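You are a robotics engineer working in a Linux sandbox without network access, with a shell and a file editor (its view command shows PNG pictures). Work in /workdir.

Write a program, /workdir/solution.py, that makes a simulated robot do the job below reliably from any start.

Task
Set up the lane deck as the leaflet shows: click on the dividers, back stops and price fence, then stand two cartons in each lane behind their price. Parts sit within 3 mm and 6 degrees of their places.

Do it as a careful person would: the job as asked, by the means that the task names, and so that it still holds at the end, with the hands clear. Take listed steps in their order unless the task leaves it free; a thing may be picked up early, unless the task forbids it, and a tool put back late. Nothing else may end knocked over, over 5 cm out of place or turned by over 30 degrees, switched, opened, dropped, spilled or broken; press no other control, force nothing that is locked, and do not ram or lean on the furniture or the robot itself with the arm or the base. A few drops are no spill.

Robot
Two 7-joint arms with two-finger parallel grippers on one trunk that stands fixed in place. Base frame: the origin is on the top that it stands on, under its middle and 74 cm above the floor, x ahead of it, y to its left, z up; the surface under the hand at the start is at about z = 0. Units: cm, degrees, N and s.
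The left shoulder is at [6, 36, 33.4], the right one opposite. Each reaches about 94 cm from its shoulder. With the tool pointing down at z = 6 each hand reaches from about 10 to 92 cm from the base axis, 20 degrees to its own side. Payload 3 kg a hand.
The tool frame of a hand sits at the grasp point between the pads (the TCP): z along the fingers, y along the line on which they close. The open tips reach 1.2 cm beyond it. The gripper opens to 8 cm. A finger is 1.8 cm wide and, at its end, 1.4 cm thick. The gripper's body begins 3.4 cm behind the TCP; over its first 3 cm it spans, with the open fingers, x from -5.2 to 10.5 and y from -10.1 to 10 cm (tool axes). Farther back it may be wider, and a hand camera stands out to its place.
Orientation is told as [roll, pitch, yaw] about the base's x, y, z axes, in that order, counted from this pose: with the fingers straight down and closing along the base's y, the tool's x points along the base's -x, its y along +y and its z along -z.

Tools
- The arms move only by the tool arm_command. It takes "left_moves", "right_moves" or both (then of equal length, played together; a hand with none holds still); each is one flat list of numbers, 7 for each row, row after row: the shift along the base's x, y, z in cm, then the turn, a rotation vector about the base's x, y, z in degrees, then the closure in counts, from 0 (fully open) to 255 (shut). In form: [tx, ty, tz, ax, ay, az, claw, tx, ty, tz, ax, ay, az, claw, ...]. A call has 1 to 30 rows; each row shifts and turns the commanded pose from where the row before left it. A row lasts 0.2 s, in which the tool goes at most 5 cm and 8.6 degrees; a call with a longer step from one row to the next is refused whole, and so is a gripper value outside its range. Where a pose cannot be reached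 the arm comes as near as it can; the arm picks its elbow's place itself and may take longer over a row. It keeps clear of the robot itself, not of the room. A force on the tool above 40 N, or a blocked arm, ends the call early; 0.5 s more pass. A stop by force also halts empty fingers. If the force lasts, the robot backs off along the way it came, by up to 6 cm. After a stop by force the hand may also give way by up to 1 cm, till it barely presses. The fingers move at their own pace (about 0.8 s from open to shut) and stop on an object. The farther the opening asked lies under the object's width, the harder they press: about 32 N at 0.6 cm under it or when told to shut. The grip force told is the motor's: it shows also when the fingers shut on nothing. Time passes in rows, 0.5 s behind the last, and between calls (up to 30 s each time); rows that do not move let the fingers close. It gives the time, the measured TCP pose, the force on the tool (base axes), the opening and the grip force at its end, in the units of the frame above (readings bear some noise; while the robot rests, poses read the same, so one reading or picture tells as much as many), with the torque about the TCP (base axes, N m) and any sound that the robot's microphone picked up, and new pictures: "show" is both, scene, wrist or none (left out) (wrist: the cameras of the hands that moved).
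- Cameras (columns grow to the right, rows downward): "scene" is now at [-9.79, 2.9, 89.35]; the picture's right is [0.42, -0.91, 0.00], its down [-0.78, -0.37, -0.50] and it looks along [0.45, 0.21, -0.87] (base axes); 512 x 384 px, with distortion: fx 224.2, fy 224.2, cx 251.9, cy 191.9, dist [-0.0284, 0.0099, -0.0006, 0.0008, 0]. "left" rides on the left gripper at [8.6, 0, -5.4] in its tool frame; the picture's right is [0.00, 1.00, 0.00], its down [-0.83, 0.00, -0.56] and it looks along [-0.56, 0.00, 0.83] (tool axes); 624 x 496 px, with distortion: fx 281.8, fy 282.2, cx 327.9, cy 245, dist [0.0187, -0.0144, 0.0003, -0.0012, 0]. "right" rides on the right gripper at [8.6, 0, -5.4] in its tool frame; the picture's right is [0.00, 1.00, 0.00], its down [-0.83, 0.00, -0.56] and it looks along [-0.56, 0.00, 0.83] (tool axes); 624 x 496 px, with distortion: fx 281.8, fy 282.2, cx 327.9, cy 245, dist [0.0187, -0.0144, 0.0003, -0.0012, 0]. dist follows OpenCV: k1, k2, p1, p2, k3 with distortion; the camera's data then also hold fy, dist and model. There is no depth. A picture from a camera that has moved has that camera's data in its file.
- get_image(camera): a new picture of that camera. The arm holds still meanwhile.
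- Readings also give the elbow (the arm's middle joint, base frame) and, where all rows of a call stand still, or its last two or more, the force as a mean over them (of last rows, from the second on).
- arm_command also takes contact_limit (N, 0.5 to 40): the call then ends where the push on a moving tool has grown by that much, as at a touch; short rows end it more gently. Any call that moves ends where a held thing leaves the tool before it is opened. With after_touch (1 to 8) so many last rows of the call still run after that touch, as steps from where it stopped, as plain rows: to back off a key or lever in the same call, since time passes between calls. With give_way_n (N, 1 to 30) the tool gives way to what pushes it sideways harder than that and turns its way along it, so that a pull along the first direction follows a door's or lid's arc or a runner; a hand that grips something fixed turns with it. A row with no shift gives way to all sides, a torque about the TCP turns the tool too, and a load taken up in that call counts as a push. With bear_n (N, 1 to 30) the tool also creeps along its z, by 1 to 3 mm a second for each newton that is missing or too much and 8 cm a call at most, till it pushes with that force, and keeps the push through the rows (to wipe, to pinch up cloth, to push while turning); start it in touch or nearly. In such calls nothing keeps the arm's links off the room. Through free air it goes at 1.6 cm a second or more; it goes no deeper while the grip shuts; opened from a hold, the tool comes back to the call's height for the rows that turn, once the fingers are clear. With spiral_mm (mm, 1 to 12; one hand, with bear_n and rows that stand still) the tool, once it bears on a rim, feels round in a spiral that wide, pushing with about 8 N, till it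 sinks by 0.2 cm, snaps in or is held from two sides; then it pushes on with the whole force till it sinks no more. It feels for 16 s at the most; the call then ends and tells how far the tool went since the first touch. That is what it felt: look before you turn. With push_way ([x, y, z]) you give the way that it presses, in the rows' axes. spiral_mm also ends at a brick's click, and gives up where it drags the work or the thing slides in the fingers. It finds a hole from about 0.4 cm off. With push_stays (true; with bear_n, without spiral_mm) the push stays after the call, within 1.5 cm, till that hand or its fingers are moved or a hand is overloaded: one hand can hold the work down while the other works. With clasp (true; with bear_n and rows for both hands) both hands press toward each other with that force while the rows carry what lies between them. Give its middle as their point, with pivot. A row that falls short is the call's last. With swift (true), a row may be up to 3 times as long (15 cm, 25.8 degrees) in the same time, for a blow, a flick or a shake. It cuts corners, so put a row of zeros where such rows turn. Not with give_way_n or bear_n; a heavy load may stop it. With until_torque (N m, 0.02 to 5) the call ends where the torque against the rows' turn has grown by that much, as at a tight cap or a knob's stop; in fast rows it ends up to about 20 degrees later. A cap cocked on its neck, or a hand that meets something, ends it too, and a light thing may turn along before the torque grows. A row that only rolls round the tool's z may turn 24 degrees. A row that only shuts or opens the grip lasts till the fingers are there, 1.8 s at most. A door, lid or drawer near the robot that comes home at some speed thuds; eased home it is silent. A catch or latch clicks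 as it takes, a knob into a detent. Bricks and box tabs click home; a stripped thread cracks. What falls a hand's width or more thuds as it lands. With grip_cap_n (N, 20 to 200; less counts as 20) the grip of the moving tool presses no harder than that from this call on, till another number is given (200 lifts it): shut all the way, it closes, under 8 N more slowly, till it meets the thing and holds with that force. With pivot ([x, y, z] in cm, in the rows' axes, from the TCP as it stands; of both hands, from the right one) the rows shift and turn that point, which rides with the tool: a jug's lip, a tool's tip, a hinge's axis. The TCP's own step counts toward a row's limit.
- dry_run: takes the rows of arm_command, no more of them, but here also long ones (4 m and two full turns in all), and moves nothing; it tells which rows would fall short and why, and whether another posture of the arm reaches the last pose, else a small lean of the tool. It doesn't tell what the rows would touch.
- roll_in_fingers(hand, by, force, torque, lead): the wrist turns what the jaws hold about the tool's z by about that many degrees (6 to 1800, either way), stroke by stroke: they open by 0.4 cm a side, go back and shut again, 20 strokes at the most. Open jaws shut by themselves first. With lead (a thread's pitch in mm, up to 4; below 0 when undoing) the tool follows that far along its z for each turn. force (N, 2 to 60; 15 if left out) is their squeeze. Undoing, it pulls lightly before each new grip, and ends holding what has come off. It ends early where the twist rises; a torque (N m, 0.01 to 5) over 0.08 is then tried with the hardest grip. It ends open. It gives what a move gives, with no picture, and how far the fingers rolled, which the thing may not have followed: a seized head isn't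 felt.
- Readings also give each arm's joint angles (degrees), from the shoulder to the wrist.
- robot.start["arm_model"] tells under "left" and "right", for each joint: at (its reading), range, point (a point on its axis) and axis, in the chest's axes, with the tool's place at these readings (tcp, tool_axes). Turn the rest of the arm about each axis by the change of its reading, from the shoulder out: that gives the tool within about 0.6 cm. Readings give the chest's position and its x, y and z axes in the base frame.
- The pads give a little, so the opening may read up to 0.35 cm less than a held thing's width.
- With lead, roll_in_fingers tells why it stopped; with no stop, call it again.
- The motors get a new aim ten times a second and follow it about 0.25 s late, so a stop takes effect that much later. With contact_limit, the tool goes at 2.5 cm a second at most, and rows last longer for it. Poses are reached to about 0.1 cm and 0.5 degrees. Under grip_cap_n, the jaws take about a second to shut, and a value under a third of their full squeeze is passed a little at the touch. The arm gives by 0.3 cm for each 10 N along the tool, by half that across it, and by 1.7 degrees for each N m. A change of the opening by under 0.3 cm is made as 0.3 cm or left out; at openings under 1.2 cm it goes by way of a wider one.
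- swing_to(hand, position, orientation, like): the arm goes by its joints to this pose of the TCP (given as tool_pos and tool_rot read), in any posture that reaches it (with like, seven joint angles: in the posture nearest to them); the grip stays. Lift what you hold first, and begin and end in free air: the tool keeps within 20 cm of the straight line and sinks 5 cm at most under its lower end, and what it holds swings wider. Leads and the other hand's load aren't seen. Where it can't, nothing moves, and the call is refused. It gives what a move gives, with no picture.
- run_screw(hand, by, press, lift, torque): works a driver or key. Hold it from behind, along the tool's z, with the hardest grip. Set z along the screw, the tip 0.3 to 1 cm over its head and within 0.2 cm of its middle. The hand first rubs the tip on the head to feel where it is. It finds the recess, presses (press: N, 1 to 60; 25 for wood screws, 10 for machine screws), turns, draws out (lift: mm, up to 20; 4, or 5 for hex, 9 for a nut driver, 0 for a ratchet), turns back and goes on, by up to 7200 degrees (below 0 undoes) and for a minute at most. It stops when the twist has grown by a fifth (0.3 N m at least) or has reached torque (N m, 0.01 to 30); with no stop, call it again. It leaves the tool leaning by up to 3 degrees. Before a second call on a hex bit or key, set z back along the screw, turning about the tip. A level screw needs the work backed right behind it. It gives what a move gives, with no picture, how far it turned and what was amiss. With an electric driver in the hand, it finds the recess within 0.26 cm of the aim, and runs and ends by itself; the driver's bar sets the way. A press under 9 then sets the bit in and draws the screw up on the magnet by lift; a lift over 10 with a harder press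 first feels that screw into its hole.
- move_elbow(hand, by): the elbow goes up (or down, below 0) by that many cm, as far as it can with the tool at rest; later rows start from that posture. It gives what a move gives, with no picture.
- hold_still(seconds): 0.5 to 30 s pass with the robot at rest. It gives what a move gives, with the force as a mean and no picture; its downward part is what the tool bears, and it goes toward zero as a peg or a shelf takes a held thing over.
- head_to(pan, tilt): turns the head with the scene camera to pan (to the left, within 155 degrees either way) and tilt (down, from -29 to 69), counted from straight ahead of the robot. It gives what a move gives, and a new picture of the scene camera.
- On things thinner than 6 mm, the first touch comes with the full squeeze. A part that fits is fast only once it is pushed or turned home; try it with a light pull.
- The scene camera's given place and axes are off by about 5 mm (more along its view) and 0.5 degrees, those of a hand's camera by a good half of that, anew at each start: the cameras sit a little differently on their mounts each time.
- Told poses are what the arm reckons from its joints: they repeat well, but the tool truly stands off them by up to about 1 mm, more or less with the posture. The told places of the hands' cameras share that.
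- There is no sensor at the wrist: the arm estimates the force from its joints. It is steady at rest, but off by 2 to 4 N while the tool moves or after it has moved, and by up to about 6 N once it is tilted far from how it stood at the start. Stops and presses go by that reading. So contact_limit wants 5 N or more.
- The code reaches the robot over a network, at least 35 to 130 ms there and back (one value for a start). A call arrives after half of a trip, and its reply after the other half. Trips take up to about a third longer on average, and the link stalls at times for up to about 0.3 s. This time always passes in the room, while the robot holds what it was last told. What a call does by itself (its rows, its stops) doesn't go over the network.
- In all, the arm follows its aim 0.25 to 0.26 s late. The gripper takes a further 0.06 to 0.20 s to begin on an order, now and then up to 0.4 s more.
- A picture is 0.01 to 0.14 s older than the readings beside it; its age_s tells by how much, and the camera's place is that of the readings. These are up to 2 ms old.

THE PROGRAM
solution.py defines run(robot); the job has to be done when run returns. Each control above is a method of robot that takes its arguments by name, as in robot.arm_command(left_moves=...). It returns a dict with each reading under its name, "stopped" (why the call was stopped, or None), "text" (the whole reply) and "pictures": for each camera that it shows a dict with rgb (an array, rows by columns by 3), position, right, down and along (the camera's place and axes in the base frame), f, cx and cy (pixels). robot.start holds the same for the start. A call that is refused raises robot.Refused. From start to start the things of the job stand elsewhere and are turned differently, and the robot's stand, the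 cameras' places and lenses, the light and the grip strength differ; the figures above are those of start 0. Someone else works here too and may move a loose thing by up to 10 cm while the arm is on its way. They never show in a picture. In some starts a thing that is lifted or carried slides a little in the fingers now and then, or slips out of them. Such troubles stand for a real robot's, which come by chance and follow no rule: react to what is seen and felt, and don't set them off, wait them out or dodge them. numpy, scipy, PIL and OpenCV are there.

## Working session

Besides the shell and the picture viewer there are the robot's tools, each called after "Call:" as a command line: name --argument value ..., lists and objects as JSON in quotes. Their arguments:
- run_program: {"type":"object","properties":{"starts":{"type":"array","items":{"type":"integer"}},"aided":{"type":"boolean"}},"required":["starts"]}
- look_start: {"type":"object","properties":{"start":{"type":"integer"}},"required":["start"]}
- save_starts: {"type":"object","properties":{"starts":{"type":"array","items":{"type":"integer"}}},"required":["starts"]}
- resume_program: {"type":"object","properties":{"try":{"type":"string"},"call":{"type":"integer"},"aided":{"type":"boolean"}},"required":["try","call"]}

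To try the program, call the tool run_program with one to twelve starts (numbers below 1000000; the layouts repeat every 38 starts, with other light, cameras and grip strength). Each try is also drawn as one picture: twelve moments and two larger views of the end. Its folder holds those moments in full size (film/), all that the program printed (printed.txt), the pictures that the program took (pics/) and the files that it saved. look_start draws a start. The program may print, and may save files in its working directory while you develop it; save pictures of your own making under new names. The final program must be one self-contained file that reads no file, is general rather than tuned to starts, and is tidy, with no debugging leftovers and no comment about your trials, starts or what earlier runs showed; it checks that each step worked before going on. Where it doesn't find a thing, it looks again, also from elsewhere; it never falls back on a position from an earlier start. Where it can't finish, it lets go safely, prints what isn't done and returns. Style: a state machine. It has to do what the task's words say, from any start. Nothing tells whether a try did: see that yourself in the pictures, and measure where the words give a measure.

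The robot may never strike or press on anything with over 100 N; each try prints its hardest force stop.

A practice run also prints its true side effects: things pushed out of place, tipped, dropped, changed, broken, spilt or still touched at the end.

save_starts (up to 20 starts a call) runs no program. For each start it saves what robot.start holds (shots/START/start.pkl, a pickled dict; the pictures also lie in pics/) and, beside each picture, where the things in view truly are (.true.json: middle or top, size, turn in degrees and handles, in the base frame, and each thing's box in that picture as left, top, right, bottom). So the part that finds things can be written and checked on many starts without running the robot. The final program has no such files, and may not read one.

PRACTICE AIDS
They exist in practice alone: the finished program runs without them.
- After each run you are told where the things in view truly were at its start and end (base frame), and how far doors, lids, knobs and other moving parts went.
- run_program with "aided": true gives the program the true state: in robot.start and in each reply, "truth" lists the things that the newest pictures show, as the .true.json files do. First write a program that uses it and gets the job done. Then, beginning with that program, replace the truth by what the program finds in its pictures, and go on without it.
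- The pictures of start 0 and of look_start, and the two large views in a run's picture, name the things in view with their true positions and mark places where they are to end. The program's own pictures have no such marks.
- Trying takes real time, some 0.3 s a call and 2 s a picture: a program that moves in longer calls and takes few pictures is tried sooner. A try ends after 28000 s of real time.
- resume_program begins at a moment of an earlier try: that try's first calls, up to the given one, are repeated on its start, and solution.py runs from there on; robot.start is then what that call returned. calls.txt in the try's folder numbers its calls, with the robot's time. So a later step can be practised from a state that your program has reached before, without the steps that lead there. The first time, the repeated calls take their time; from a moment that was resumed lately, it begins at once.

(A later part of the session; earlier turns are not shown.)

```bash
cd /workdir && grep -n "PLAN\|AIM\|PRINT\|STOPPED\|REFUSED\|dry_run\|HEARD" runs/010_start1/notes.txt | cut -c1-260
```

```text
53:  PLAN left divider [34.38 22.43  2.  ] -> divider 5 [ 33.42 -14.35   1.4 ] grip [0.  0.  4.1] 0.3 z [-0.26  0.   -0.97] cost 3.9 cpu 1.6
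67:  AIM divider slide [-0.05  0.06  0.1  -0.19  0.99  0.15] deck [-0.05  0.01 -0.05  0.01 -0.    0.01]
76:  #87 arm_c left rows=1 t=108.4 [33.34, -14.4, 5.46] [0.1, 14.5, 0.2] F [-1.8, 6.4, 18.3] w 0.23 q [27, 39, 32, 115, -12, 40, 65] HEARD snap
81:  PLAN left divider [33.04 26.51  2.  ] -> divider 4 [33.4  -6.65  1.4 ] grip [0.  0.  3.1] 0.3 z [ 0.5   0.   -0.87] cost 3.7 cpu 1.3
95:  AIM divider slide [-0.09  0.04  0.03 -0.13  0.32  0.16] deck [-0.03 -0.   -0.03 -0.01 -0.    0.  ]
103:  #107 arm_c left rows=1 t=132.2 [33.34, -6.68, 4.48] [0.0, 30.2, 0.0] F [-3.3, 2.3, 18.0] w 0.26 q [15, 39, 36, 121, 1, 48, 48] HEARD snap
108:  #110 dry_run right hand would fall short: row 12, 13, 14, 15, 16, 17, 18, 19, 20, 21, 22, 23, 24, 25, 26, 27, 28, 29, 30 (row 12: the arm would meet the other arm; short by 1.7 cm and 1.0 degrees; no clear posture reaches the last pose from here; it does
109:  #111 dry_run right hand would fall short: row 10, 11, 12, 13, 14, 15, 16, 17, 18, 19, 20, 21, 22, 23, 24, 25, 26, 27, 28, 29, 30 (row 10: the arm would meet the other arm; short by 2.9 cm and 5.0 degrees; no clear posture reaches the last pose from here;
110:  #112 dry_run right hand would fall short: row 9, 10, 11, 12, 13, 14, 15, 16, 17, 18, 19, 20, 21, 22, 23, 24, 25, 26, 27, 28, 29, 30 (row 9: the arm would meet the other arm; short by 1.7 cm and 1.0 degrees; no clear posture reaches the last pose from her
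111:  #113 dry_run right hand would fall short: row 13, 14, 15, 16, 17, 18, 19, 20, 21, 22, 23, 24, 25, 26, 27, 28, 29, 30 (row 13: the arm would meet the other arm; short by 2.9 cm and 5.0 degrees; no clear posture reaches the last pose from here; it does wit
112:  PLAN left divider [31.5 30.8  2. ] -> divider 3 [33.38  1.05  1.4 ] grip [0.  0.  3.1] 0.3 z [ 0.5   0.   -0.87] cost 3.0 cpu 1.5
126:  AIM divider slide [-0.06  0.02  0.02 -0.06 -0.05 -0.  ] deck [-0.    0.01 -0.01  0.   -0.01 -0.01]
133:  #130 arm_c left rows=5 t=154.6 [33.31, 1.0, 4.49] [0.2, 30.0, 0.0] F [-4.9, 3.4, 17.2] w 0.26 q [6, 32, 37, 132, 2, 44, 41] HEARD snap
138:  #133 dry_run right hand would fall short: row 11, 12, 13, 14, 15, 16, 17, 18, 19, 20, 21, 22, 23, 24, 25, 26, 27, 28, 29, 30 (row 11: the arm would meet the other arm; short by 6.6 cm and 12.0 degrees; no clear posture reaches the last pose from here; it
139:  #134 dry_run right hand would fall short: row 14, 15, 16, 17, 18, 19, 20, 21, 22, 23, 24, 25, 26, 27, 28, 29, 30 (row 14: the arm would meet the other arm; short by 6.6 cm and 12.0 degrees; no clear posture reaches the last pose from here; it does with t
140:  #135 dry_run right hand would fall short: row 13, 14, 15, 16, 17, 18, 19, 20, 21, 22, 23, 24, 25, 26, 27, 28, 29, 30 (row 13: the arm would meet the other arm; short by 0.7 cm and 0.0 degrees; no clear posture reaches the last pose from here; it does wit
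141:  #136 dry_run right hand would fall short: row 10, 11, 12, 13, 14, 15, 16, 17, 18, 19, 20, 21, 22, 23, 24, 25, 26, 27, 28, 29, 30 (row 10: the arm would meet the other arm; short by 0.7 cm and 0.0 degrees; no clear posture reaches the last pose from here;
142:  #137 dry_run right hand would fall short: row 10, 11, 12, 13, 14, 15, 16, 17, 18, 19, 20, 21, 22, 23, 24, 25, 26, 27, 28, 29, 30 (row 10: the arm would meet the other arm; short by 0.5 cm and 1.0 degrees; no clear posture reaches the last pose from here;
143:  #138 dry_run right hand would fall short: row 10, 11, 12, 13, 14, 15, 16, 17, 18, 19, 20, 21, 22, 23, 24, 25, 26, 27, 28, 29, 30 (row 10: the arm would meet the other arm; short by 1.8 cm and 1.0 degrees; no clear posture reaches the last pose from here;
144:  #139 dry_run right hand would fall short: row 13, 14, 15, 16, 17, 18, 19, 20, 21, 22, 23, 24, 25, 26, 27, 28, 29, 30 (row 13: the arm would meet the other arm; short by 0.5 cm and 1.0 degrees; no clear posture reaches the last pose from here; it does wit
145:  #140 dry_run right hand would fall short: row 13, 14, 15, 16, 17, 18, 19, 20, 21, 22, 23, 24, 25, 26, 27, 28, 29, 30 (row 13: the arm would meet the other arm; short by 5.5 cm and 3.0 degrees; another posture of the arm reaches the last pose)
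146:  PLAN left divider [29.3  36.55  2.  ] -> divider 2 [33.36  8.75  1.4 ] grip [0.  0.  3.1] 0.3 z [-0.5   0.   -0.87] cost 3.5 cpu 1.5
160:  AIM divider slide [ 0.01  0.06  0.08 -0.24  0.51  0.1 ] deck [-0.01  0.01 -0.04  0.01 -0.    0.  ]
167:  #157 arm_c left rows=5 t=178.2 [33.42, 8.7, 4.6] [0.0, 29.9, 0.5] F [-2.4, 0.8, 18.8] w 0.26 q [-4, 26, 39, 142, 2, 42, 35] HEARD snap
172:  PLAN left divider [28.74 43.33  2.  ] -> divider 1 [33.34 16.45  1.4 ] grip [0.  0.  3.1] 0.3 z [-0.5   0.   -0.87] cost 3.2 cpu 0.4
186:  AIM divider slide [-0.02  0.05  0.02 -0.07  0.2   0.32] deck [ 0.06  0.   -0.03 -0.   -0.   -0.01]
193:  #176 arm_c left rows=5 t=200.9 [33.39, 16.41, 4.49] [0.1, 30.3, 0.1] F [-5.1, 3.7, 24.5] w 0.26 q [-12, 21, 38, 148, 1, 42, 27] HEARD snap
240:  PLAN left back stop [45.54 16.78  2.8 ] -> back stop 4 [ 34.71 -10.49   1.4 ] grip [-1.1  0.   5. ] 0.4 z [ 0.  0. -1.] cost 2.0 cpu 1.0
254:  AIM back stop slide [-0.12  0.02  0.21 -0.03 -0.39  0.05] deck [ 0.01  0.03 -0.02  0.   -0.   -0.01]
263:  #206 arm_c left rows=1 t=232.4 [33.61, -10.44, 6.42] [-0.1, 0.2, -90.3] F [-2.7, 3.7, 17.1] w 0.36 q [10, 38, 46, 125, -48, 37, 1] HEARD snap
268:  PLAN left back stop [44.42 28.24  2.8 ] -> back stop 3 [35.89 -2.79  1.4 ] grip [-1.1  0.   5. ] 0.4 z [ 0.  0. -1.] cost 2.1 cpu 0.8
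282:  AIM back stop slide [ 0.19  0.01 -0.15 -0.03  1.54 -0.01] deck [0. 0. 0. 0. 0. 0.]
289:  #225 arm_c left rows=5 t=255.9 [34.79, -2.78, 6.38] [0.1, -0.5, -89.9] F [-4.6, 9.1, 19.6] w 0.36 q [3, 30, 45, 137, -46, 28, -4] HEARD snap
294:  PLAN left back stop [41.1  38.33  2.8 ] -> back stop 2 [35.07  4.91  1.4 ] grip [-1.1  0.   5. ] 0.4 z [ 0.   -0.26 -0.97] cost 2.6 cpu 0.6
308:  AIM back stop slide [-0.23 -0.02  0.21  0.11  0.21 -0.07] deck [0. 0. 0. 0. 0. 0.]
318:  #247 arm_c left rows=1 t=284.1 [33.99, 4.8, 6.41] [-0.3, 14.8, 90.4] F [-7.3, 12.1, 25.4] w 0.36 q [15, 17, 36, 155, 39, -1, 100] HEARD snap
323:  PLAN left back stop [50.35 24.04  2.8 ] -> back stop 1 [34.25 12.61  1.4 ] grip [-1.1  0.   5.8] 4.2 z [ 0.  0. -1.] cost 3.5 cpu 0.4
337:  AIM back stop slide [ 0.23 -0.01  0.12 -0.01  1.49  0.02] deck [0. 0. 0. 0. 0. 0.]
344:  #266 arm_c left rows=5 t=308.0 [33.14, 12.56, 7.3] [0.0, -1.6, 0.1] F [-5.4, 2.0, 18.1] w 4.12 q [11, 7, 25, 163, -22, 10, 57] HEARD snap
391:  PLAN left price fence [46.48 -3.57  1.7 ] -> price fence [25.78  1.03  1.4 ] grip [-0.65 -1.6   2.9 ] 0.3 z [ 0.  0. -1.] cost 2.9 cpu 0.5
407:  AIM price fence slide [ 0.04  0.04  0.15 -0.05  0.02  0.15] deck [0. 0. 0. 0. 0. 0.]
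416:  #299 arm_c left rows=1 t=341.5 [25.15, -0.44, 4.31] [0.0, 0.1, -90.2] F [-0.4, 10.8, 24.6] w 0.26 q [21, 22, 32, 149, -44, 17, 4] HEARD snap
463:  #311 dry_run right hand would fall short: row 24, 25, 26, 27, 28, 29, 30 (row 24: the arm would meet the other arm; short by 3.6 cm and 0.0 degrees; no clear posture reaches the last pose from here; it does with the tool turned by [0.0, -15.0, 0.0] degre
464:  #312 dry_run right hand would fall short: row 24, 25, 26, 27, 28, 29, 30 (row 24: the arm would meet the other arm; short by 4.1 cm and 19.0 degrees; no clear posture reaches the last pose from here; it does with the tool turned by [0.0, -15.0, 0.0] degr
465:  #313 dry_run right hand would fall short: row 22, 23, 24, 25, 26, 27, 28, 29, 30 (row 22: the arm would meet the other arm; short by 1.8 cm and 8.0 degrees; no clear posture reaches the last pose from here; it does with the tool turned by [-11.0, -11.0, 
466:  #314 dry_run right hand would fall short: row 26, 27, 28, 29, 30 (row 26: the arm would meet the other arm; short by 3.6 cm and 0.0 degrees; no clear posture reaches the last pose from here; it does with the tool turned by [-11.0, -11.0, 0.0] degrees abo
467:  #315 dry_run right hand would fall short: row 24, 25, 26, 27, 28, 29, 30 (row 24: the arm would meet the other arm; short by 3.6 cm and 0.0 degrees; no clear posture reaches the last pose from here; it does with the tool turned by [0.0, -15.0, 0.0] degre
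468:  #316 dry_run right hand would fall short: row 24, 25, 26, 27, 28, 29, 30 (row 24: the arm would meet the other arm; short by 4.1 cm and 19.0 degrees; no clear posture reaches the last pose from here; it does with the tool turned by [0.0, -15.0, 0.0] degr
469:  #317 dry_run right hand would fall short: row 22, 23, 24, 25, 26, 27, 28, 29, 30 (row 22: the arm would meet the other arm; short by 1.8 cm and 8.0 degrees; no clear posture reaches the last pose from here; it does with the tool turned by [-11.0, -11.0, 
470:  #318 dry_run right hand would fall short: row 26, 27, 28, 29, 30 (row 26: the arm would meet the other arm; short by 3.6 cm and 0.0 degrees; no clear posture reaches the last pose from here; it does with the tool turned by [-11.0, -11.0, 0.0] degrees abo
471:  #319 dry_run right hand would fall short: row 25, 26, 27, 28, 29, 30 (row 25: the arm would meet the other arm; short by 3.9 cm and 0.0 degrees; no clear posture reaches the last pose from here; it does with the tool turned by [10.0, -11.0, 3.0] degrees 
472:  #320 dry_run right hand would fall short: row 23, 24, 25, 26, 27, 28, 29, 30 (row 23: the arm would meet the other arm; short by 3.9 cm and 0.0 degrees; another posture of the arm reaches the last pose)
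473:  #321 dry_run right hand would fall short: row 22, 23, 24, 25, 26, 27, 28, 29, 30 (row 22: the arm would meet the other arm; short by 0.4 cm and 2.0 degrees; no clear posture reaches the last pose from here; it does with the tool turned by [-20.0, -21.0, 
474:  #322 dry_run right hand would fall short: row 22, 23, 24, 25, 26, 27, 28, 29, 30 (row 22: the arm would meet the other arm; short by 0.6 cm and 3.0 degrees; no clear posture reaches the last pose from here; it does with the tool turned by [0.0, -30.0, 0.
475:  PLAN left flush block carton [ 56.02 -16.29   3.5 ] -> None [ 48.43 -16.91   0.  ] grip [0.  0.  5.7] 3.6 z [ 0.  0. -1.] cost 3.3 cpu 5.0
489:  AIM flush block carton slide [ 0.12 -0.01  0.17 -0.04  0.64  0.11] deck [0. 0. 0. 0. 0. 0.]
503:  PLAN left flush block carton [ 48.43 -16.91   3.5 ] -> rear flush block carton [32.52 -2.8   1.4 ] grip [0.  0.  5.7] 5.5 z [ 0.  0. -1.] cost 2.0 cpu 0.7
517:  AIM flush block carton slide [ 0.1   0.04  0.16 -0.16  0.68  0.12] deck [0. 0. 0. 0. 0. 0.]
531:  PLAN left moth ball carton [ 31.88 -22.52   3.7 ] -> rear moth ball carton [ 31.64 -10.5    1.4 ] grip [0.  0.  7.2] 5.5 z [ 0.  0. -1.] cost 3.2 cpu 0.7
545:  AIM moth ball carton slide [-0.11  0.09  0.24 -0.29  0.49  0.  ] deck [0. 0. 0. 0. 0. 0.]
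559:  #386 dry_run left hand would fall short: row 7, 8, 9, 10, 11, 12, 13, 14, 15, 16 (row 7: the arm would meet the other arm; short by 3.1 cm and 3.0 degrees; another posture of the arm reaches the last pose)
560:  #387 dry_run left hand would fall short: row 5, 6, 7, 8, 9, 10, 11 (row 5: the arm would meet the other arm; short by 3.1 cm and 3.0 degrees; another posture of the arm reaches the last pose)
561:  PLAN left air freshener carton [ 24.45 -26.31   3.9 ] -> rear air freshener carton [31.9  4.9  1.4] grip [0.  0.  7.8] 3.2 z [ 0.    0.26 -0.97] cost 4.9 cpu 1.3
575:  AIM air freshener carton slide [ 0.2  -0.01  0.14 -0.01  1.38 -0.08] deck [0. 0. 0. 0. 0. 0.]
589:  PLAN left rose soap carton [ 41.95 -27.56   4.25] -> rear rose soap carton [31.28 12.6   1.4 ] grip [0.  0.  8.3] 5.5 z [-0.26  0.   -0.97] cost 5.3 cpu 0.8
603:  AIM rose soap carton slide [-0.12 -0.01  0.17  0.01  0.4  -0.03] deck [0. 0. 0. 0. 0. 0.]
659:  #439 dry_run right hand would fall short: row 22, 23, 24, 25, 26, 27, 28, 29, 30 (row 22: the arm would meet the other arm; short by 1.8 cm and 8.0 degrees; no clear posture reaches the last pose from here; it does with the tool turned by [0.0, -30.0, 0.
660:  #440 dry_run right hand would fall short: row 25, 26, 27, 28, 29, 30 (row 25: the arm would meet the other arm; short by 3.5 cm and 0.0 degrees; no clear posture reaches the last pose from here; it does with the tool turned by [0.0, -30.0, 0.0] degrees a
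661:  PLAN right flush block carton [ 59.23 -32.1    3.5 ] -> None [ 48.44 -22.91   0.  ] grip [0.  0.  5.7] 5.5 z [ 0.  0. -1.] cost 1.8 cpu 2.0
676:  AIM flush block carton slide [-0.15  0.12  0.11 -0.32 -0.79 -0.03] deck [0. 0. 0. 0. 0. 0.]
690:  PLAN right flush block carton [ 48.44 -22.91   3.5 ] -> rear flush block carton [32.52 -2.8   1.4 ] grip [0. 0. 7.] 3.6 z [ 0.  0. -1.] cost 5.5 cpu 0.6
704:  AIM flush block carton slide [-0.13  0.02  0.16 -0.09  0.09  0.08] deck [0. 0. 0. 0. 0. 0.]
709:  #478 arm_c right rows=14 t=549.8 [32.62, -2.83, 15.42] [-0.1, 0.1, 89.9] F [0.2, 0.6, 1.0] w 3.56 q [14, -2, 38, 152, 2, 30, -40] STOPPED stopped in row 5 (right hand): the force on the tool changed by as much as was asked; the commanded pose now lies on
710:  #479 arm_c right rows=6 t=550.9 [32.72, -2.66, 15.43] [-0.1, 0.1, 90.0] F [0.9, -1.9, 1.1] w 3.56 q [14, -2, 38, 151, 2, 30, -40] STOPPED stopped in row 3 (right hand): the force on the tool passed its limit at 46 N (the readings are from after the stop)
711:  #480 arm_c right rows=6 t=552.0 [32.8, -2.58, 15.4] [-0.4, -0.1, 89.8] F [-0.1, -1.2, 1.9] w 3.56 q [14, -2, 38, 151, 1, 30, -39] STOPPED stopped in row 3 (right hand): the force on the tool passed its limit at 46 N (the readings are from after the stop)
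712:  #481 arm_c right rows=6 t=553.0 [32.88, -2.53, 15.29] [-0.4, 0.0, 89.8] F [0.1, 1.3, 0.5] w 3.56 q [13, -1, 38, 151, 1, 30, -39] HEARD pop STOPPED stopped in row 3 (right hand): the force on the tool passed its limit at 61 N (the readings are from after 
713:  #482 arm_c right rows=23 t=554.1 [32.89, -2.5, 15.26] [-0.5, 0.0, 89.9] F [-0.8, 0.1, 2.7] w 3.56 q [13, -1, 38, 151, 1, 30, -39] HEARD snap STOPPED stopped in row 3 (right hand): the force on the tool changed by as much as was asked; the commanded pose 
715:PRINT the flush block carton met something
718:  AIM flush block carton slide [ 0.05  0.01 -0.19 -0.17  0.23  0.04] deck [0. 0. 0. 0. 0. 0.]
723:  #488 arm_c right rows=15 t=559.2 [32.64, -2.88, 15.27] [0.0, -0.1, 90.4] F [0.9, 1.2, 2.4] w 3.56 q [14, -2, 38, 152, 2, 30, -41] STOPPED stopped in row 5 (right hand): the force on the tool changed by as much as was asked; the commanded pose now lies on
724:  #489 arm_c right rows=6 t=560.3 [32.61, -2.78, 15.24] [0.0, 0.0, 90.3] F [-0.1, 0.1, -1.2] w 3.56 q [14, -2, 38, 151, 2, 30, -40] STOPPED stopped in row 3 (right hand): the force on the tool passed its limit at 46 N (the readings are from after the stop)
725:  #490 arm_c right rows=6 t=561.5 [32.91, -2.57, 15.08] [-0.4, -0.4, 90.2] F [1.1, 1.5, -0.6] w 3.53 q [13, -1, 38, 151, 1, 29, -40] STOPPED stopped in row 3 (right hand): the force on the tool passed its limit at 48 N (the readings are from after the stop
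726:  #491 arm_c right rows=6 t=562.5 [32.95, -2.51, 14.88] [0.0, -0.1, 90.3] F [-1.0, -0.7, 4.6] w 3.56 q [13, 0, 38, 151, 0, 29, -39] STOPPED stopped in row 3 (right hand): the force on the tool passed its limit at 45 N (the readings are from after the stop)
727:  #492 arm_c right rows=22 t=563.6 [32.96, -2.5, 14.88] [-0.1, -0.2, 90.3] F [-1.8, -0.2, 4.3] w 3.56 q [13, 0, 38, 151, 0, 29, -39] STOPPED stopped in row 2 (right hand): the force on the tool changed by as much as was asked; the commanded pose now lies o
729:PRINT the flush block carton met something
732:  AIM flush block carton slide [-0.04 -0.05 -0.33  0.17 -0.83 -0.09] deck [0. 0. 0. 0. 0. 0.]
737:  #498 arm_c right rows=15 t=568.8 [32.57, -2.77, 14.89] [-0.1, 0.4, 90.2] F [0.2, -0.1, 0.7] w 3.56 q [13, -1, 38, 152, 0, 29, -39] STOPPED stopped in row 6 (right hand): the force on the tool changed by as much as was asked; the commanded pose now lies o
738:  #499 arm_c right rows=6 t=569.9 [32.7, -2.61, 14.88] [0.0, -0.1, 90.4] F [0.1, -0.5, 0.8] w 3.56 q [13, -1, 38, 151, 1, 29, -40] STOPPED stopped in row 3 (right hand): the force on the tool passed its limit at 46 N (the readings are from after the stop);
739:  #500 arm_c right rows=6 t=571.0 [32.74, -2.54, 14.88] [0.0, 0.0, 90.5] F [0.2, 0.9, -0.3] w 3.56 q [13, 0, 38, 151, 0, 29, -40] STOPPED stopped in row 3 (right hand): the force on the tool passed its limit at 58 N (the readings are from after the stop); 
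740:  #501 arm_c right rows=6 t=572.0 [32.79, -2.51, 14.86] [0.1, -0.1, 90.5] F [-0.5, -0.1, 0.1] w 3.56 q [13, 0, 38, 151, 1, 29, -40] STOPPED stopped in row 3 (right hand): the force on the tool passed its limit at 45 N (the readings are from after the stop)
741:  #502 arm_c right rows=23 t=573.1 [32.79, -2.5, 14.86] [0.1, -0.2, 90.4] F [-0.7, 0.7, 1.1] w 3.56 q [13, 0, 38, 151, 1, 29, -40] STOPPED stopped in row 2 (right hand): the force on the tool changed by as much as was asked; the commanded pose now lies on 
743:PRINT the flush block carton met something
745:PRINT not done: rear flush block carton, rear moth ball carton, front flush block carton, front moth ball carton, front air freshener carton, front rose soap carton
```

View /workdir/runs/010_start1/film.png

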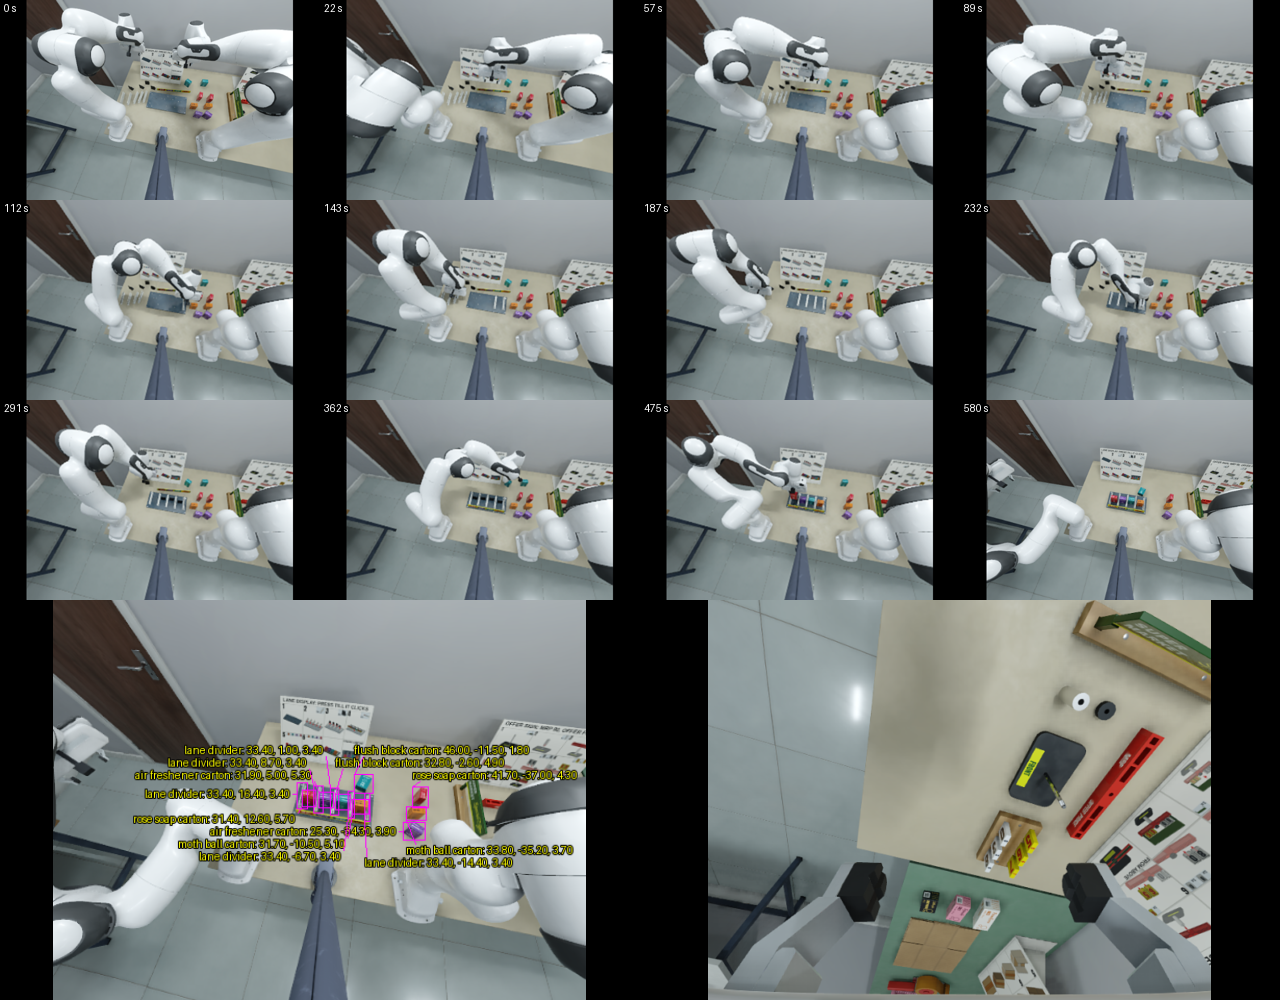

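```bash
cd /workdir && sed -n '53,80p;503,531p;610,660p' runs/010_start1/notes.txt | cut -c1-200
```

```text
  PLAN left divider [34.38 22.43  2.  ] -> divider 5 [ 33.42 -14.35   1.4 ] grip [0.  0.  4.1] 0.3 z [-0.26  0.   -0.97] cost 3.9 cpu 1.6
STATE take
  #71 arm_c left rows=6 t=91.2 [34.38, 22.34, 9.11] [-0.1, 14.9, -0.6] F [1.4, 0.4, 0.1] w 1.98 q [-12, -1, 36, 162, 12, 33, 13]
  #72 picture 21 left
   agree take divider [34.41 22.48  2.  ] 0.94 1.00 
  #73 arm_c left rows=9 t=93.9 [34.41, 22.49, 4.08] [-0.1, 15.1, -1.0] F [1.3, 0.4, 1.8] w 1.98 q [-10, 12, 30, 161, -3, 23, 22]
  #74 arm_c left rows=1 t=94.7 [34.41, 22.49, 4.1] [-0.1, 15.0, -1.1] F [1.3, 0.5, 1.8] w 1.98 q [-10, 12, 30, 161, -3, 23, 22]
  #75 arm_c left rows=1 t=95.4 [34.41, 22.49, 4.1] [-0.1, 15.0, -0.5] F [1.5, 1.7, 1.7] w 1.98 q [-10, 12, 30, 161, -2, 23, 22]
  #76 arm_c left rows=1 t=96.2 [34.41, 22.48, 4.09] [0.4, 15.1, -0.5] F [1.8, 2.1, 0.8] w 1.98 q [-9, 12, 29, 161, -3, 23, 23]
  #77 arm_c left rows=1 t=97.4 [34.41, 22.47, 4.08] [0.4, 15.1, -1.0] F [1.8, 1.3, 0.1] w 0.23 q [-9, 12, 29, 160, -4, 23, 23]
STATE carry
  #78 arm_c left rows=12 t=100.4 [33.33, -14.34, 7.22] [0.2, 15.0, 0.2] F [0.3, 0.9, 0.3] w 0.23 q [27, 36, 33, 115, -10, 42, 63]
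STATE aim
  #79 picture 22 left
  AIM divider slide [-0.05  0.06  0.1  -0.19  0.99  0.15] deck [-0.05  0.01 -0.05  0.01 -0.    0.01]
STATE click
  #80 arm_c left rows=2 t=101.5 [33.36, -14.41, 6.66] [0.3, 14.2, 0.2] F [0.7, 0.6, 0.9] w 0.23 q [28, 37, 32, 115, -11, 41, 64]
  #81 arm_c left rows=1 t=102.3 [33.24, -14.35, 6.54] [0.3, 14.2, 0.2] F [1.6, 0.0, 1.0] w 0.23 q [28, 37, 32, 116, -11, 41, 64]
  #82 arm_c left rows=1 t=103.1 [33.32, -14.43, 6.51] [0.3, 14.2, 0.2] F [0.6, 0.5, -0.1] w 0.23 q [28, 37, 32, 115, -11, 41, 64]
  #83 arm_c left rows=1 t=103.9 [33.22, -14.43, 6.56] [0.3, 13.9, -0.1] F [0.5, 0.5, 0.4] w 0.23 q [28, 37, 32, 116, -11, 41, 64]
  #84 arm_c left rows=4 t=105.2 [33.26, -14.37, 5.84] [0.3, 13.9, -0.1] F [0.7, 0.5, 0.8] w 0.23 q [27, 38, 32, 115, -13, 40, 65]
  #85 arm_c left rows=5 t=106.8 [33.33, -14.44, 5.58] [0.2, 14.2, 0.2] F [-1.1, 3.0, 12.1] w 0.23 q [27, 39, 32, 115, -12, 40, 65]
  #86 arm_c left rows=1 t=107.5 [33.35, -14.46, 5.57] [0.2, 14.2, 0.2] F [-1.2, 3.8, 14.5] w 0.23 q [27, 39, 32, 115, -12, 40, 65]
  #87 arm_c left rows=1 t=108.4 [33.34, -14.4, 5.46] [0.1, 14.5, 0.2] F [-1.8, 6.4, 18.3] w 0.23 q [27, 39, 32, 115, -12, 40, 65] HEARD snap
STATE release
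  #88 arm_c left rows=1 t=109.8 [33.35, -14.38, 5.45] [0.1, 14.6, 0.1] F [0.8, 0.8, 1.4] w 1.42 q [27, 39, 32, 115, -12, 40, 65]
  #89 arm_c left rows=4 t=111.1 [33.28, -14.32, 9.72] [0.2, 14.1, 0.2] F [1.1, 0.4, -1.0] w 1.42 q [25, 33, 35, 116, -10, 44, 64]
STATE choose
  PLAN left flush block carton [ 48.43 -16.91   3.5 ] -> rear flush block carton [32.52 -2.8   1.4 ] grip [0.  0.  5.7] 5.5 z [ 0.  0. -1.] cost 2.0 cpu 0.7
STATE take
  #346 arm_c left rows=17 t=388.0 [48.5, -16.95, 10.73] [0.2, 0.2, 179.8] F [0.8, 1.3, 0.7] w 6.77 q [5, 60, 59, 93, -57, 61, -99]
  #347 picture 53 left
   agree take flush block carton [ 48.29 -16.88   3.5 ] 0.73 1.00 
  #348 arm_c left rows=9 t=390.8 [48.32, -16.86, 5.66] [0.1, 0.2, -176.6] F [0.1, 1.2, 0.4] w 6.77 q [8, 63, 54, 92, -59, 57, -95]
  #349 arm_c left rows=1 t=391.6 [48.2, -16.87, 5.62] [-0.2, -0.3, -176.6] F [-0.9, 2.0, 0.1] w 6.77 q [8, 63, 54, 92, -59, 58, -95]
  #350 arm_c left rows=1 t=392.5 [48.41, -16.85, 5.8] [0.2, 0.3, -176.6] F [-0.9, 1.3, -0.1] w 6.77 q [8, 63, 54, 92, -59, 57, -95]
  #351 arm_c left rows=1 t=393.3 [48.26, -16.9, 5.64] [0.1, 0.1, -176.6] F [-0.1, 1.2, 0.5] w 6.77 q [8, 63, 54, 92, -59, 57, -95]
  #352 arm_c left rows=1 t=394.9 [48.29, -16.9, 5.65] [-0.3, -0.3, -176.6] F [1.0, 0.8, -0.6] w 5.54 q [8, 63, 54, 92, -58, 58, -95]
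STATE carry
  #353 arm_c left rows=10 t=397.7 [32.45, -2.73, 13.78] [-0.1, -0.1, -179.8] F [0.5, -0.1, -1.1] w 5.54 q [-26, 39, 78, 139, -56, 48, -86]
STATE aim
  #354 picture 54 left
  AIM flush block carton slide [ 0.1   0.04  0.16 -0.16  0.68  0.12] deck [0. 0. 0. 0. 0. 0.]
STATE stand
  #355 arm_c left rows=1 t=398.7 [32.47, -2.9, 13.87] [-0.5, -0.8, -179.9] F [0.7, 0.7, -1.5] w 5.54 q [-25, 40, 78, 138, -55, 49, -86]
  #356 arm_c left rows=1 t=399.5 [32.56, -2.77, 13.72] [-0.4, -1.3, -179.9] F [-0.2, 0.6, -0.8] w 5.54 q [-26, 40, 78, 138, -55, 49, -87]
  #357 arm_c left rows=1 t=400.2 [32.45, -2.79, 13.79] [-0.5, -0.8, -179.4] F [0.9, 2.0, -1.6] w 5.54 q [-26, 39, 78, 139, -55, 49, -86]
  #358 arm_c left rows=11 t=403.0 [32.5, -2.8, 8.41] [-0.5, -0.8, -179.4] F [-0.2, 1.1, 0.1] w 5.54 q [-17, 42, 66, 137, -63, 44, -82]
  #359 arm_c left rows=1 t=403.8 [32.48, -2.8, 8.44] [-0.4, -1.3, -179.9] F [1.1, 0.8, 0.0] w 5.54 q [-17, 43, 67, 137, -62, 44, -83]
  #360 arm_c left rows=1 t=404.5 [32.49, -2.8, 8.44] [-0.4, -1.3, -179.9] F [1.1, 0.7, 0.0] w 5.54 q [-17, 43, 67, 137, -62, 44, -83]
  #361 arm_c left rows=1 t=405.3 [32.45, -2.72, 8.37] [-0.5, -0.8, -179.4] F [0.6, 1.1, -0.7] w 5.54 q [-17, 42, 66, 137, -63, 44, -82]
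  #362 arm_c left rows=4 t=406.6 [32.55, -2.79, 7.16] [-0.5, -0.8, -179.4] F [0.2, 1.5, -0.3] w 5.54 q [-15, 44, 64, 137, -64, 43, -81]
STATE release
  #363 arm_c left rows=1 t=407.6 [32.55, -2.79, 7.17] [-0.5, -0.8, -179.9] F [0.1, 0.9, 0.8] w 6.24 q [-15, 44, 64, 137, -64, 43, -81]
  #364 arm_c left rows=4 t=409.0 [32.47, -2.77, 12.14] [-0.5, -0.8, -179.9] F [-0.3, 1.0, -1.3] w 6.24 q [-23, 40, 74, 138, -58, 47, -85]
STATE choose
  PLAN left moth ball carton [ 31.88 -22.52   3.7 ] -> rear moth ball carton [ 31.64 -10.5    1.4 ] grip [0.  0.  7.2] 5.5 z [ 0.  0. -1.] cost 3.2 cpu 0.7
  #425 arm_c left rows=1 t=481.5 [31.58, 12.51, 11.06] [-0.3, -15.6, 179.9] F [0.4, -0.4, -1.2] w 5.45 q [-58, 51, 84, 153, -55, 56, -103]
  #426 arm_c left rows=1 t=482.3 [31.56, 12.65, 10.97] [-0.4, -15.1, -179.5] F [0.7, -0.6, 0.0] w 5.45 q [-58, 50, 84, 154, -56, 55, -102]
  #427 arm_c left rows=5 t=483.9 [31.47, 12.61, 9.79] [0.1, -15.0, 179.8] F [1.3, -1.2, 0.5] w 5.45 q [-56, 50, 82, 154, -58, 53, -102]
STATE release
  #428 arm_c left rows=1 t=485.3 [31.47, 12.61, 9.77] [0.1, -15.0, 179.9] F [1.3, -1.2, 1.6] w 6.17 q [-56, 50, 82, 154, -58, 53, -102]
  #429 arm_c left rows=4 t=486.7 [31.39, 12.65, 14.8] [0.1, -15.0, 179.8] F [0.2, 0.1, -1.0] w 6.17 q [-64, 52, 94, 154, -51, 60, -104]
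STATE choose
STATE inspect
  #431 arm_c left rows=25 t=492.5 [36.99, 10.1, 22.51] [-0.1, 24.8, 0.1] F [1.1, -0.1, -0.8] w 7.95 q [-75, 12, 110, 139, 4, 66, 35]
  #432 picture 61 left
  #434 arm_c left rows=4 t=494.2 [29.23, 1.08, 23.1] [0.2, 4.7, 0.1] F [0.3, 1.1, -0.2] w 7.95 q [-77, 18, 132, 148, -12, 48, 65]
  #435 picture 62 left
  #437 arm_c left rows=4 t=495.9 [36.94, -8.06, 22.45] [-0.2, 25.3, -0.4] F [-1.0, 2.0, 1.0] w 7.95 q [-83, -24, 127, 113, 37, 77, 27]
  #438 picture 63 left
   agree update rose soap carton [31.28 12.6   5.65] 0.85 2.58 at place
   agree update rose soap carton [31.35 12.54  5.48] 0.88 2.54 
   agree update rose soap carton [ 41.75 -36.89   4.25] 0.83 0.96 
   agree update rose soap carton [ 41.73 -36.88   4.25] 0.81 0.96 
   agree update air freshener carton [ 25.26 -34.23   3.9 ] 0.60 0.69 
   agree update air freshener carton [31.9  4.9  5.3] 0.70 2.95 at place
   agree update air freshener carton [31.85  5.01  5.15] 0.70 2.95 
   agree update flush block carton [32.52 -2.8   4.9 ] 0.74 2.90 at place
   agree update flush block carton [32.65 -2.69  4.74] 0.87 2.89 
   agree update flush block carton [ 59.23 -32.1    3.5 ] 0.76 0.23 
   agree update moth ball carton [ 33.85 -35.08   3.7 ] 0.83 0.86 
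   agree update moth ball carton [ 33.86 -35.15   3.7 ] 0.83 0.85 
   agree update moth ball carton [ 31.64 -10.5    5.1 ] 0.60 2.75 at place
   agree update moth ball carton [ 31.76 -10.44   4.86] 0.75 2.71 
   agree update back stop [34.25 12.61  4.2 ] 0.66 1.40 at place
   agree update back stop [34.19 12.49  4.37] 0.68 1.38 
   agree update back stop [ 34.71 -10.49   4.2 ] 0.71 1.32 at place
   agree update back stop [ 34.69 -10.47   4.1 ] 0.72 1.30 
   agree update back stop [35.07  4.91  4.2 ] 0.49 1.41 at place
   agree update back stop [35.04  4.93  4.02] 0.53 1.43 
   agree update back stop [35.89 -2.79  4.2 ] 0.62 1.31 at place
   agree update back stop [35.84 -2.64  4.25] 0.56 1.29 
   agree update price fence [25.78  1.03  3.1 ] 0.82 2.74 at place
   agree update price fence [25.77  1.03  2.95] 0.84 2.74 
   agree update divider [33.36  8.75  3.4 ] 0.83 2.03 at place
   agree update divider [33.35  8.77  3.3 ] 0.82 2.02 
   agree update divider [33.34 16.45  3.4 ] 0.85 1.65 at place
   agree update divider [33.33 16.44  3.34] 0.84 1.58 
   agree update divider [ 33.42 -14.35   3.4 ] 0.67 1.72 at place
   agree update divider [ 33.44 -14.39   3.21] 0.66 1.71 
   agree update divider [33.38  1.05  3.4 ] 0.84 2.10 at place
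   agree update divider [33.36  1.06  3.3 ] 0.84 2.09 
   agree update divider [33.4  -6.65  3.4 ] 0.83 2.09 at place
   agree update divider [33.41 -6.66  3.25] 0.81 2.07 
STATE choose
  #439 dry_run right hand would fall short: row 22, 23, 24, 25, 26, 27, 28, 29, 30 (row 22: the arm would meet the other arm; short by 1.8 cm and 8.0 degrees; no clear posture reaches the last pose fr
  #440 dry_run right hand would fall short: row 25, 26, 27, 28, 29, 30 (row 25: the arm would meet the other arm; short by 3.5 cm and 0.0 degrees; no clear posture reaches the last pose from here; it 
```

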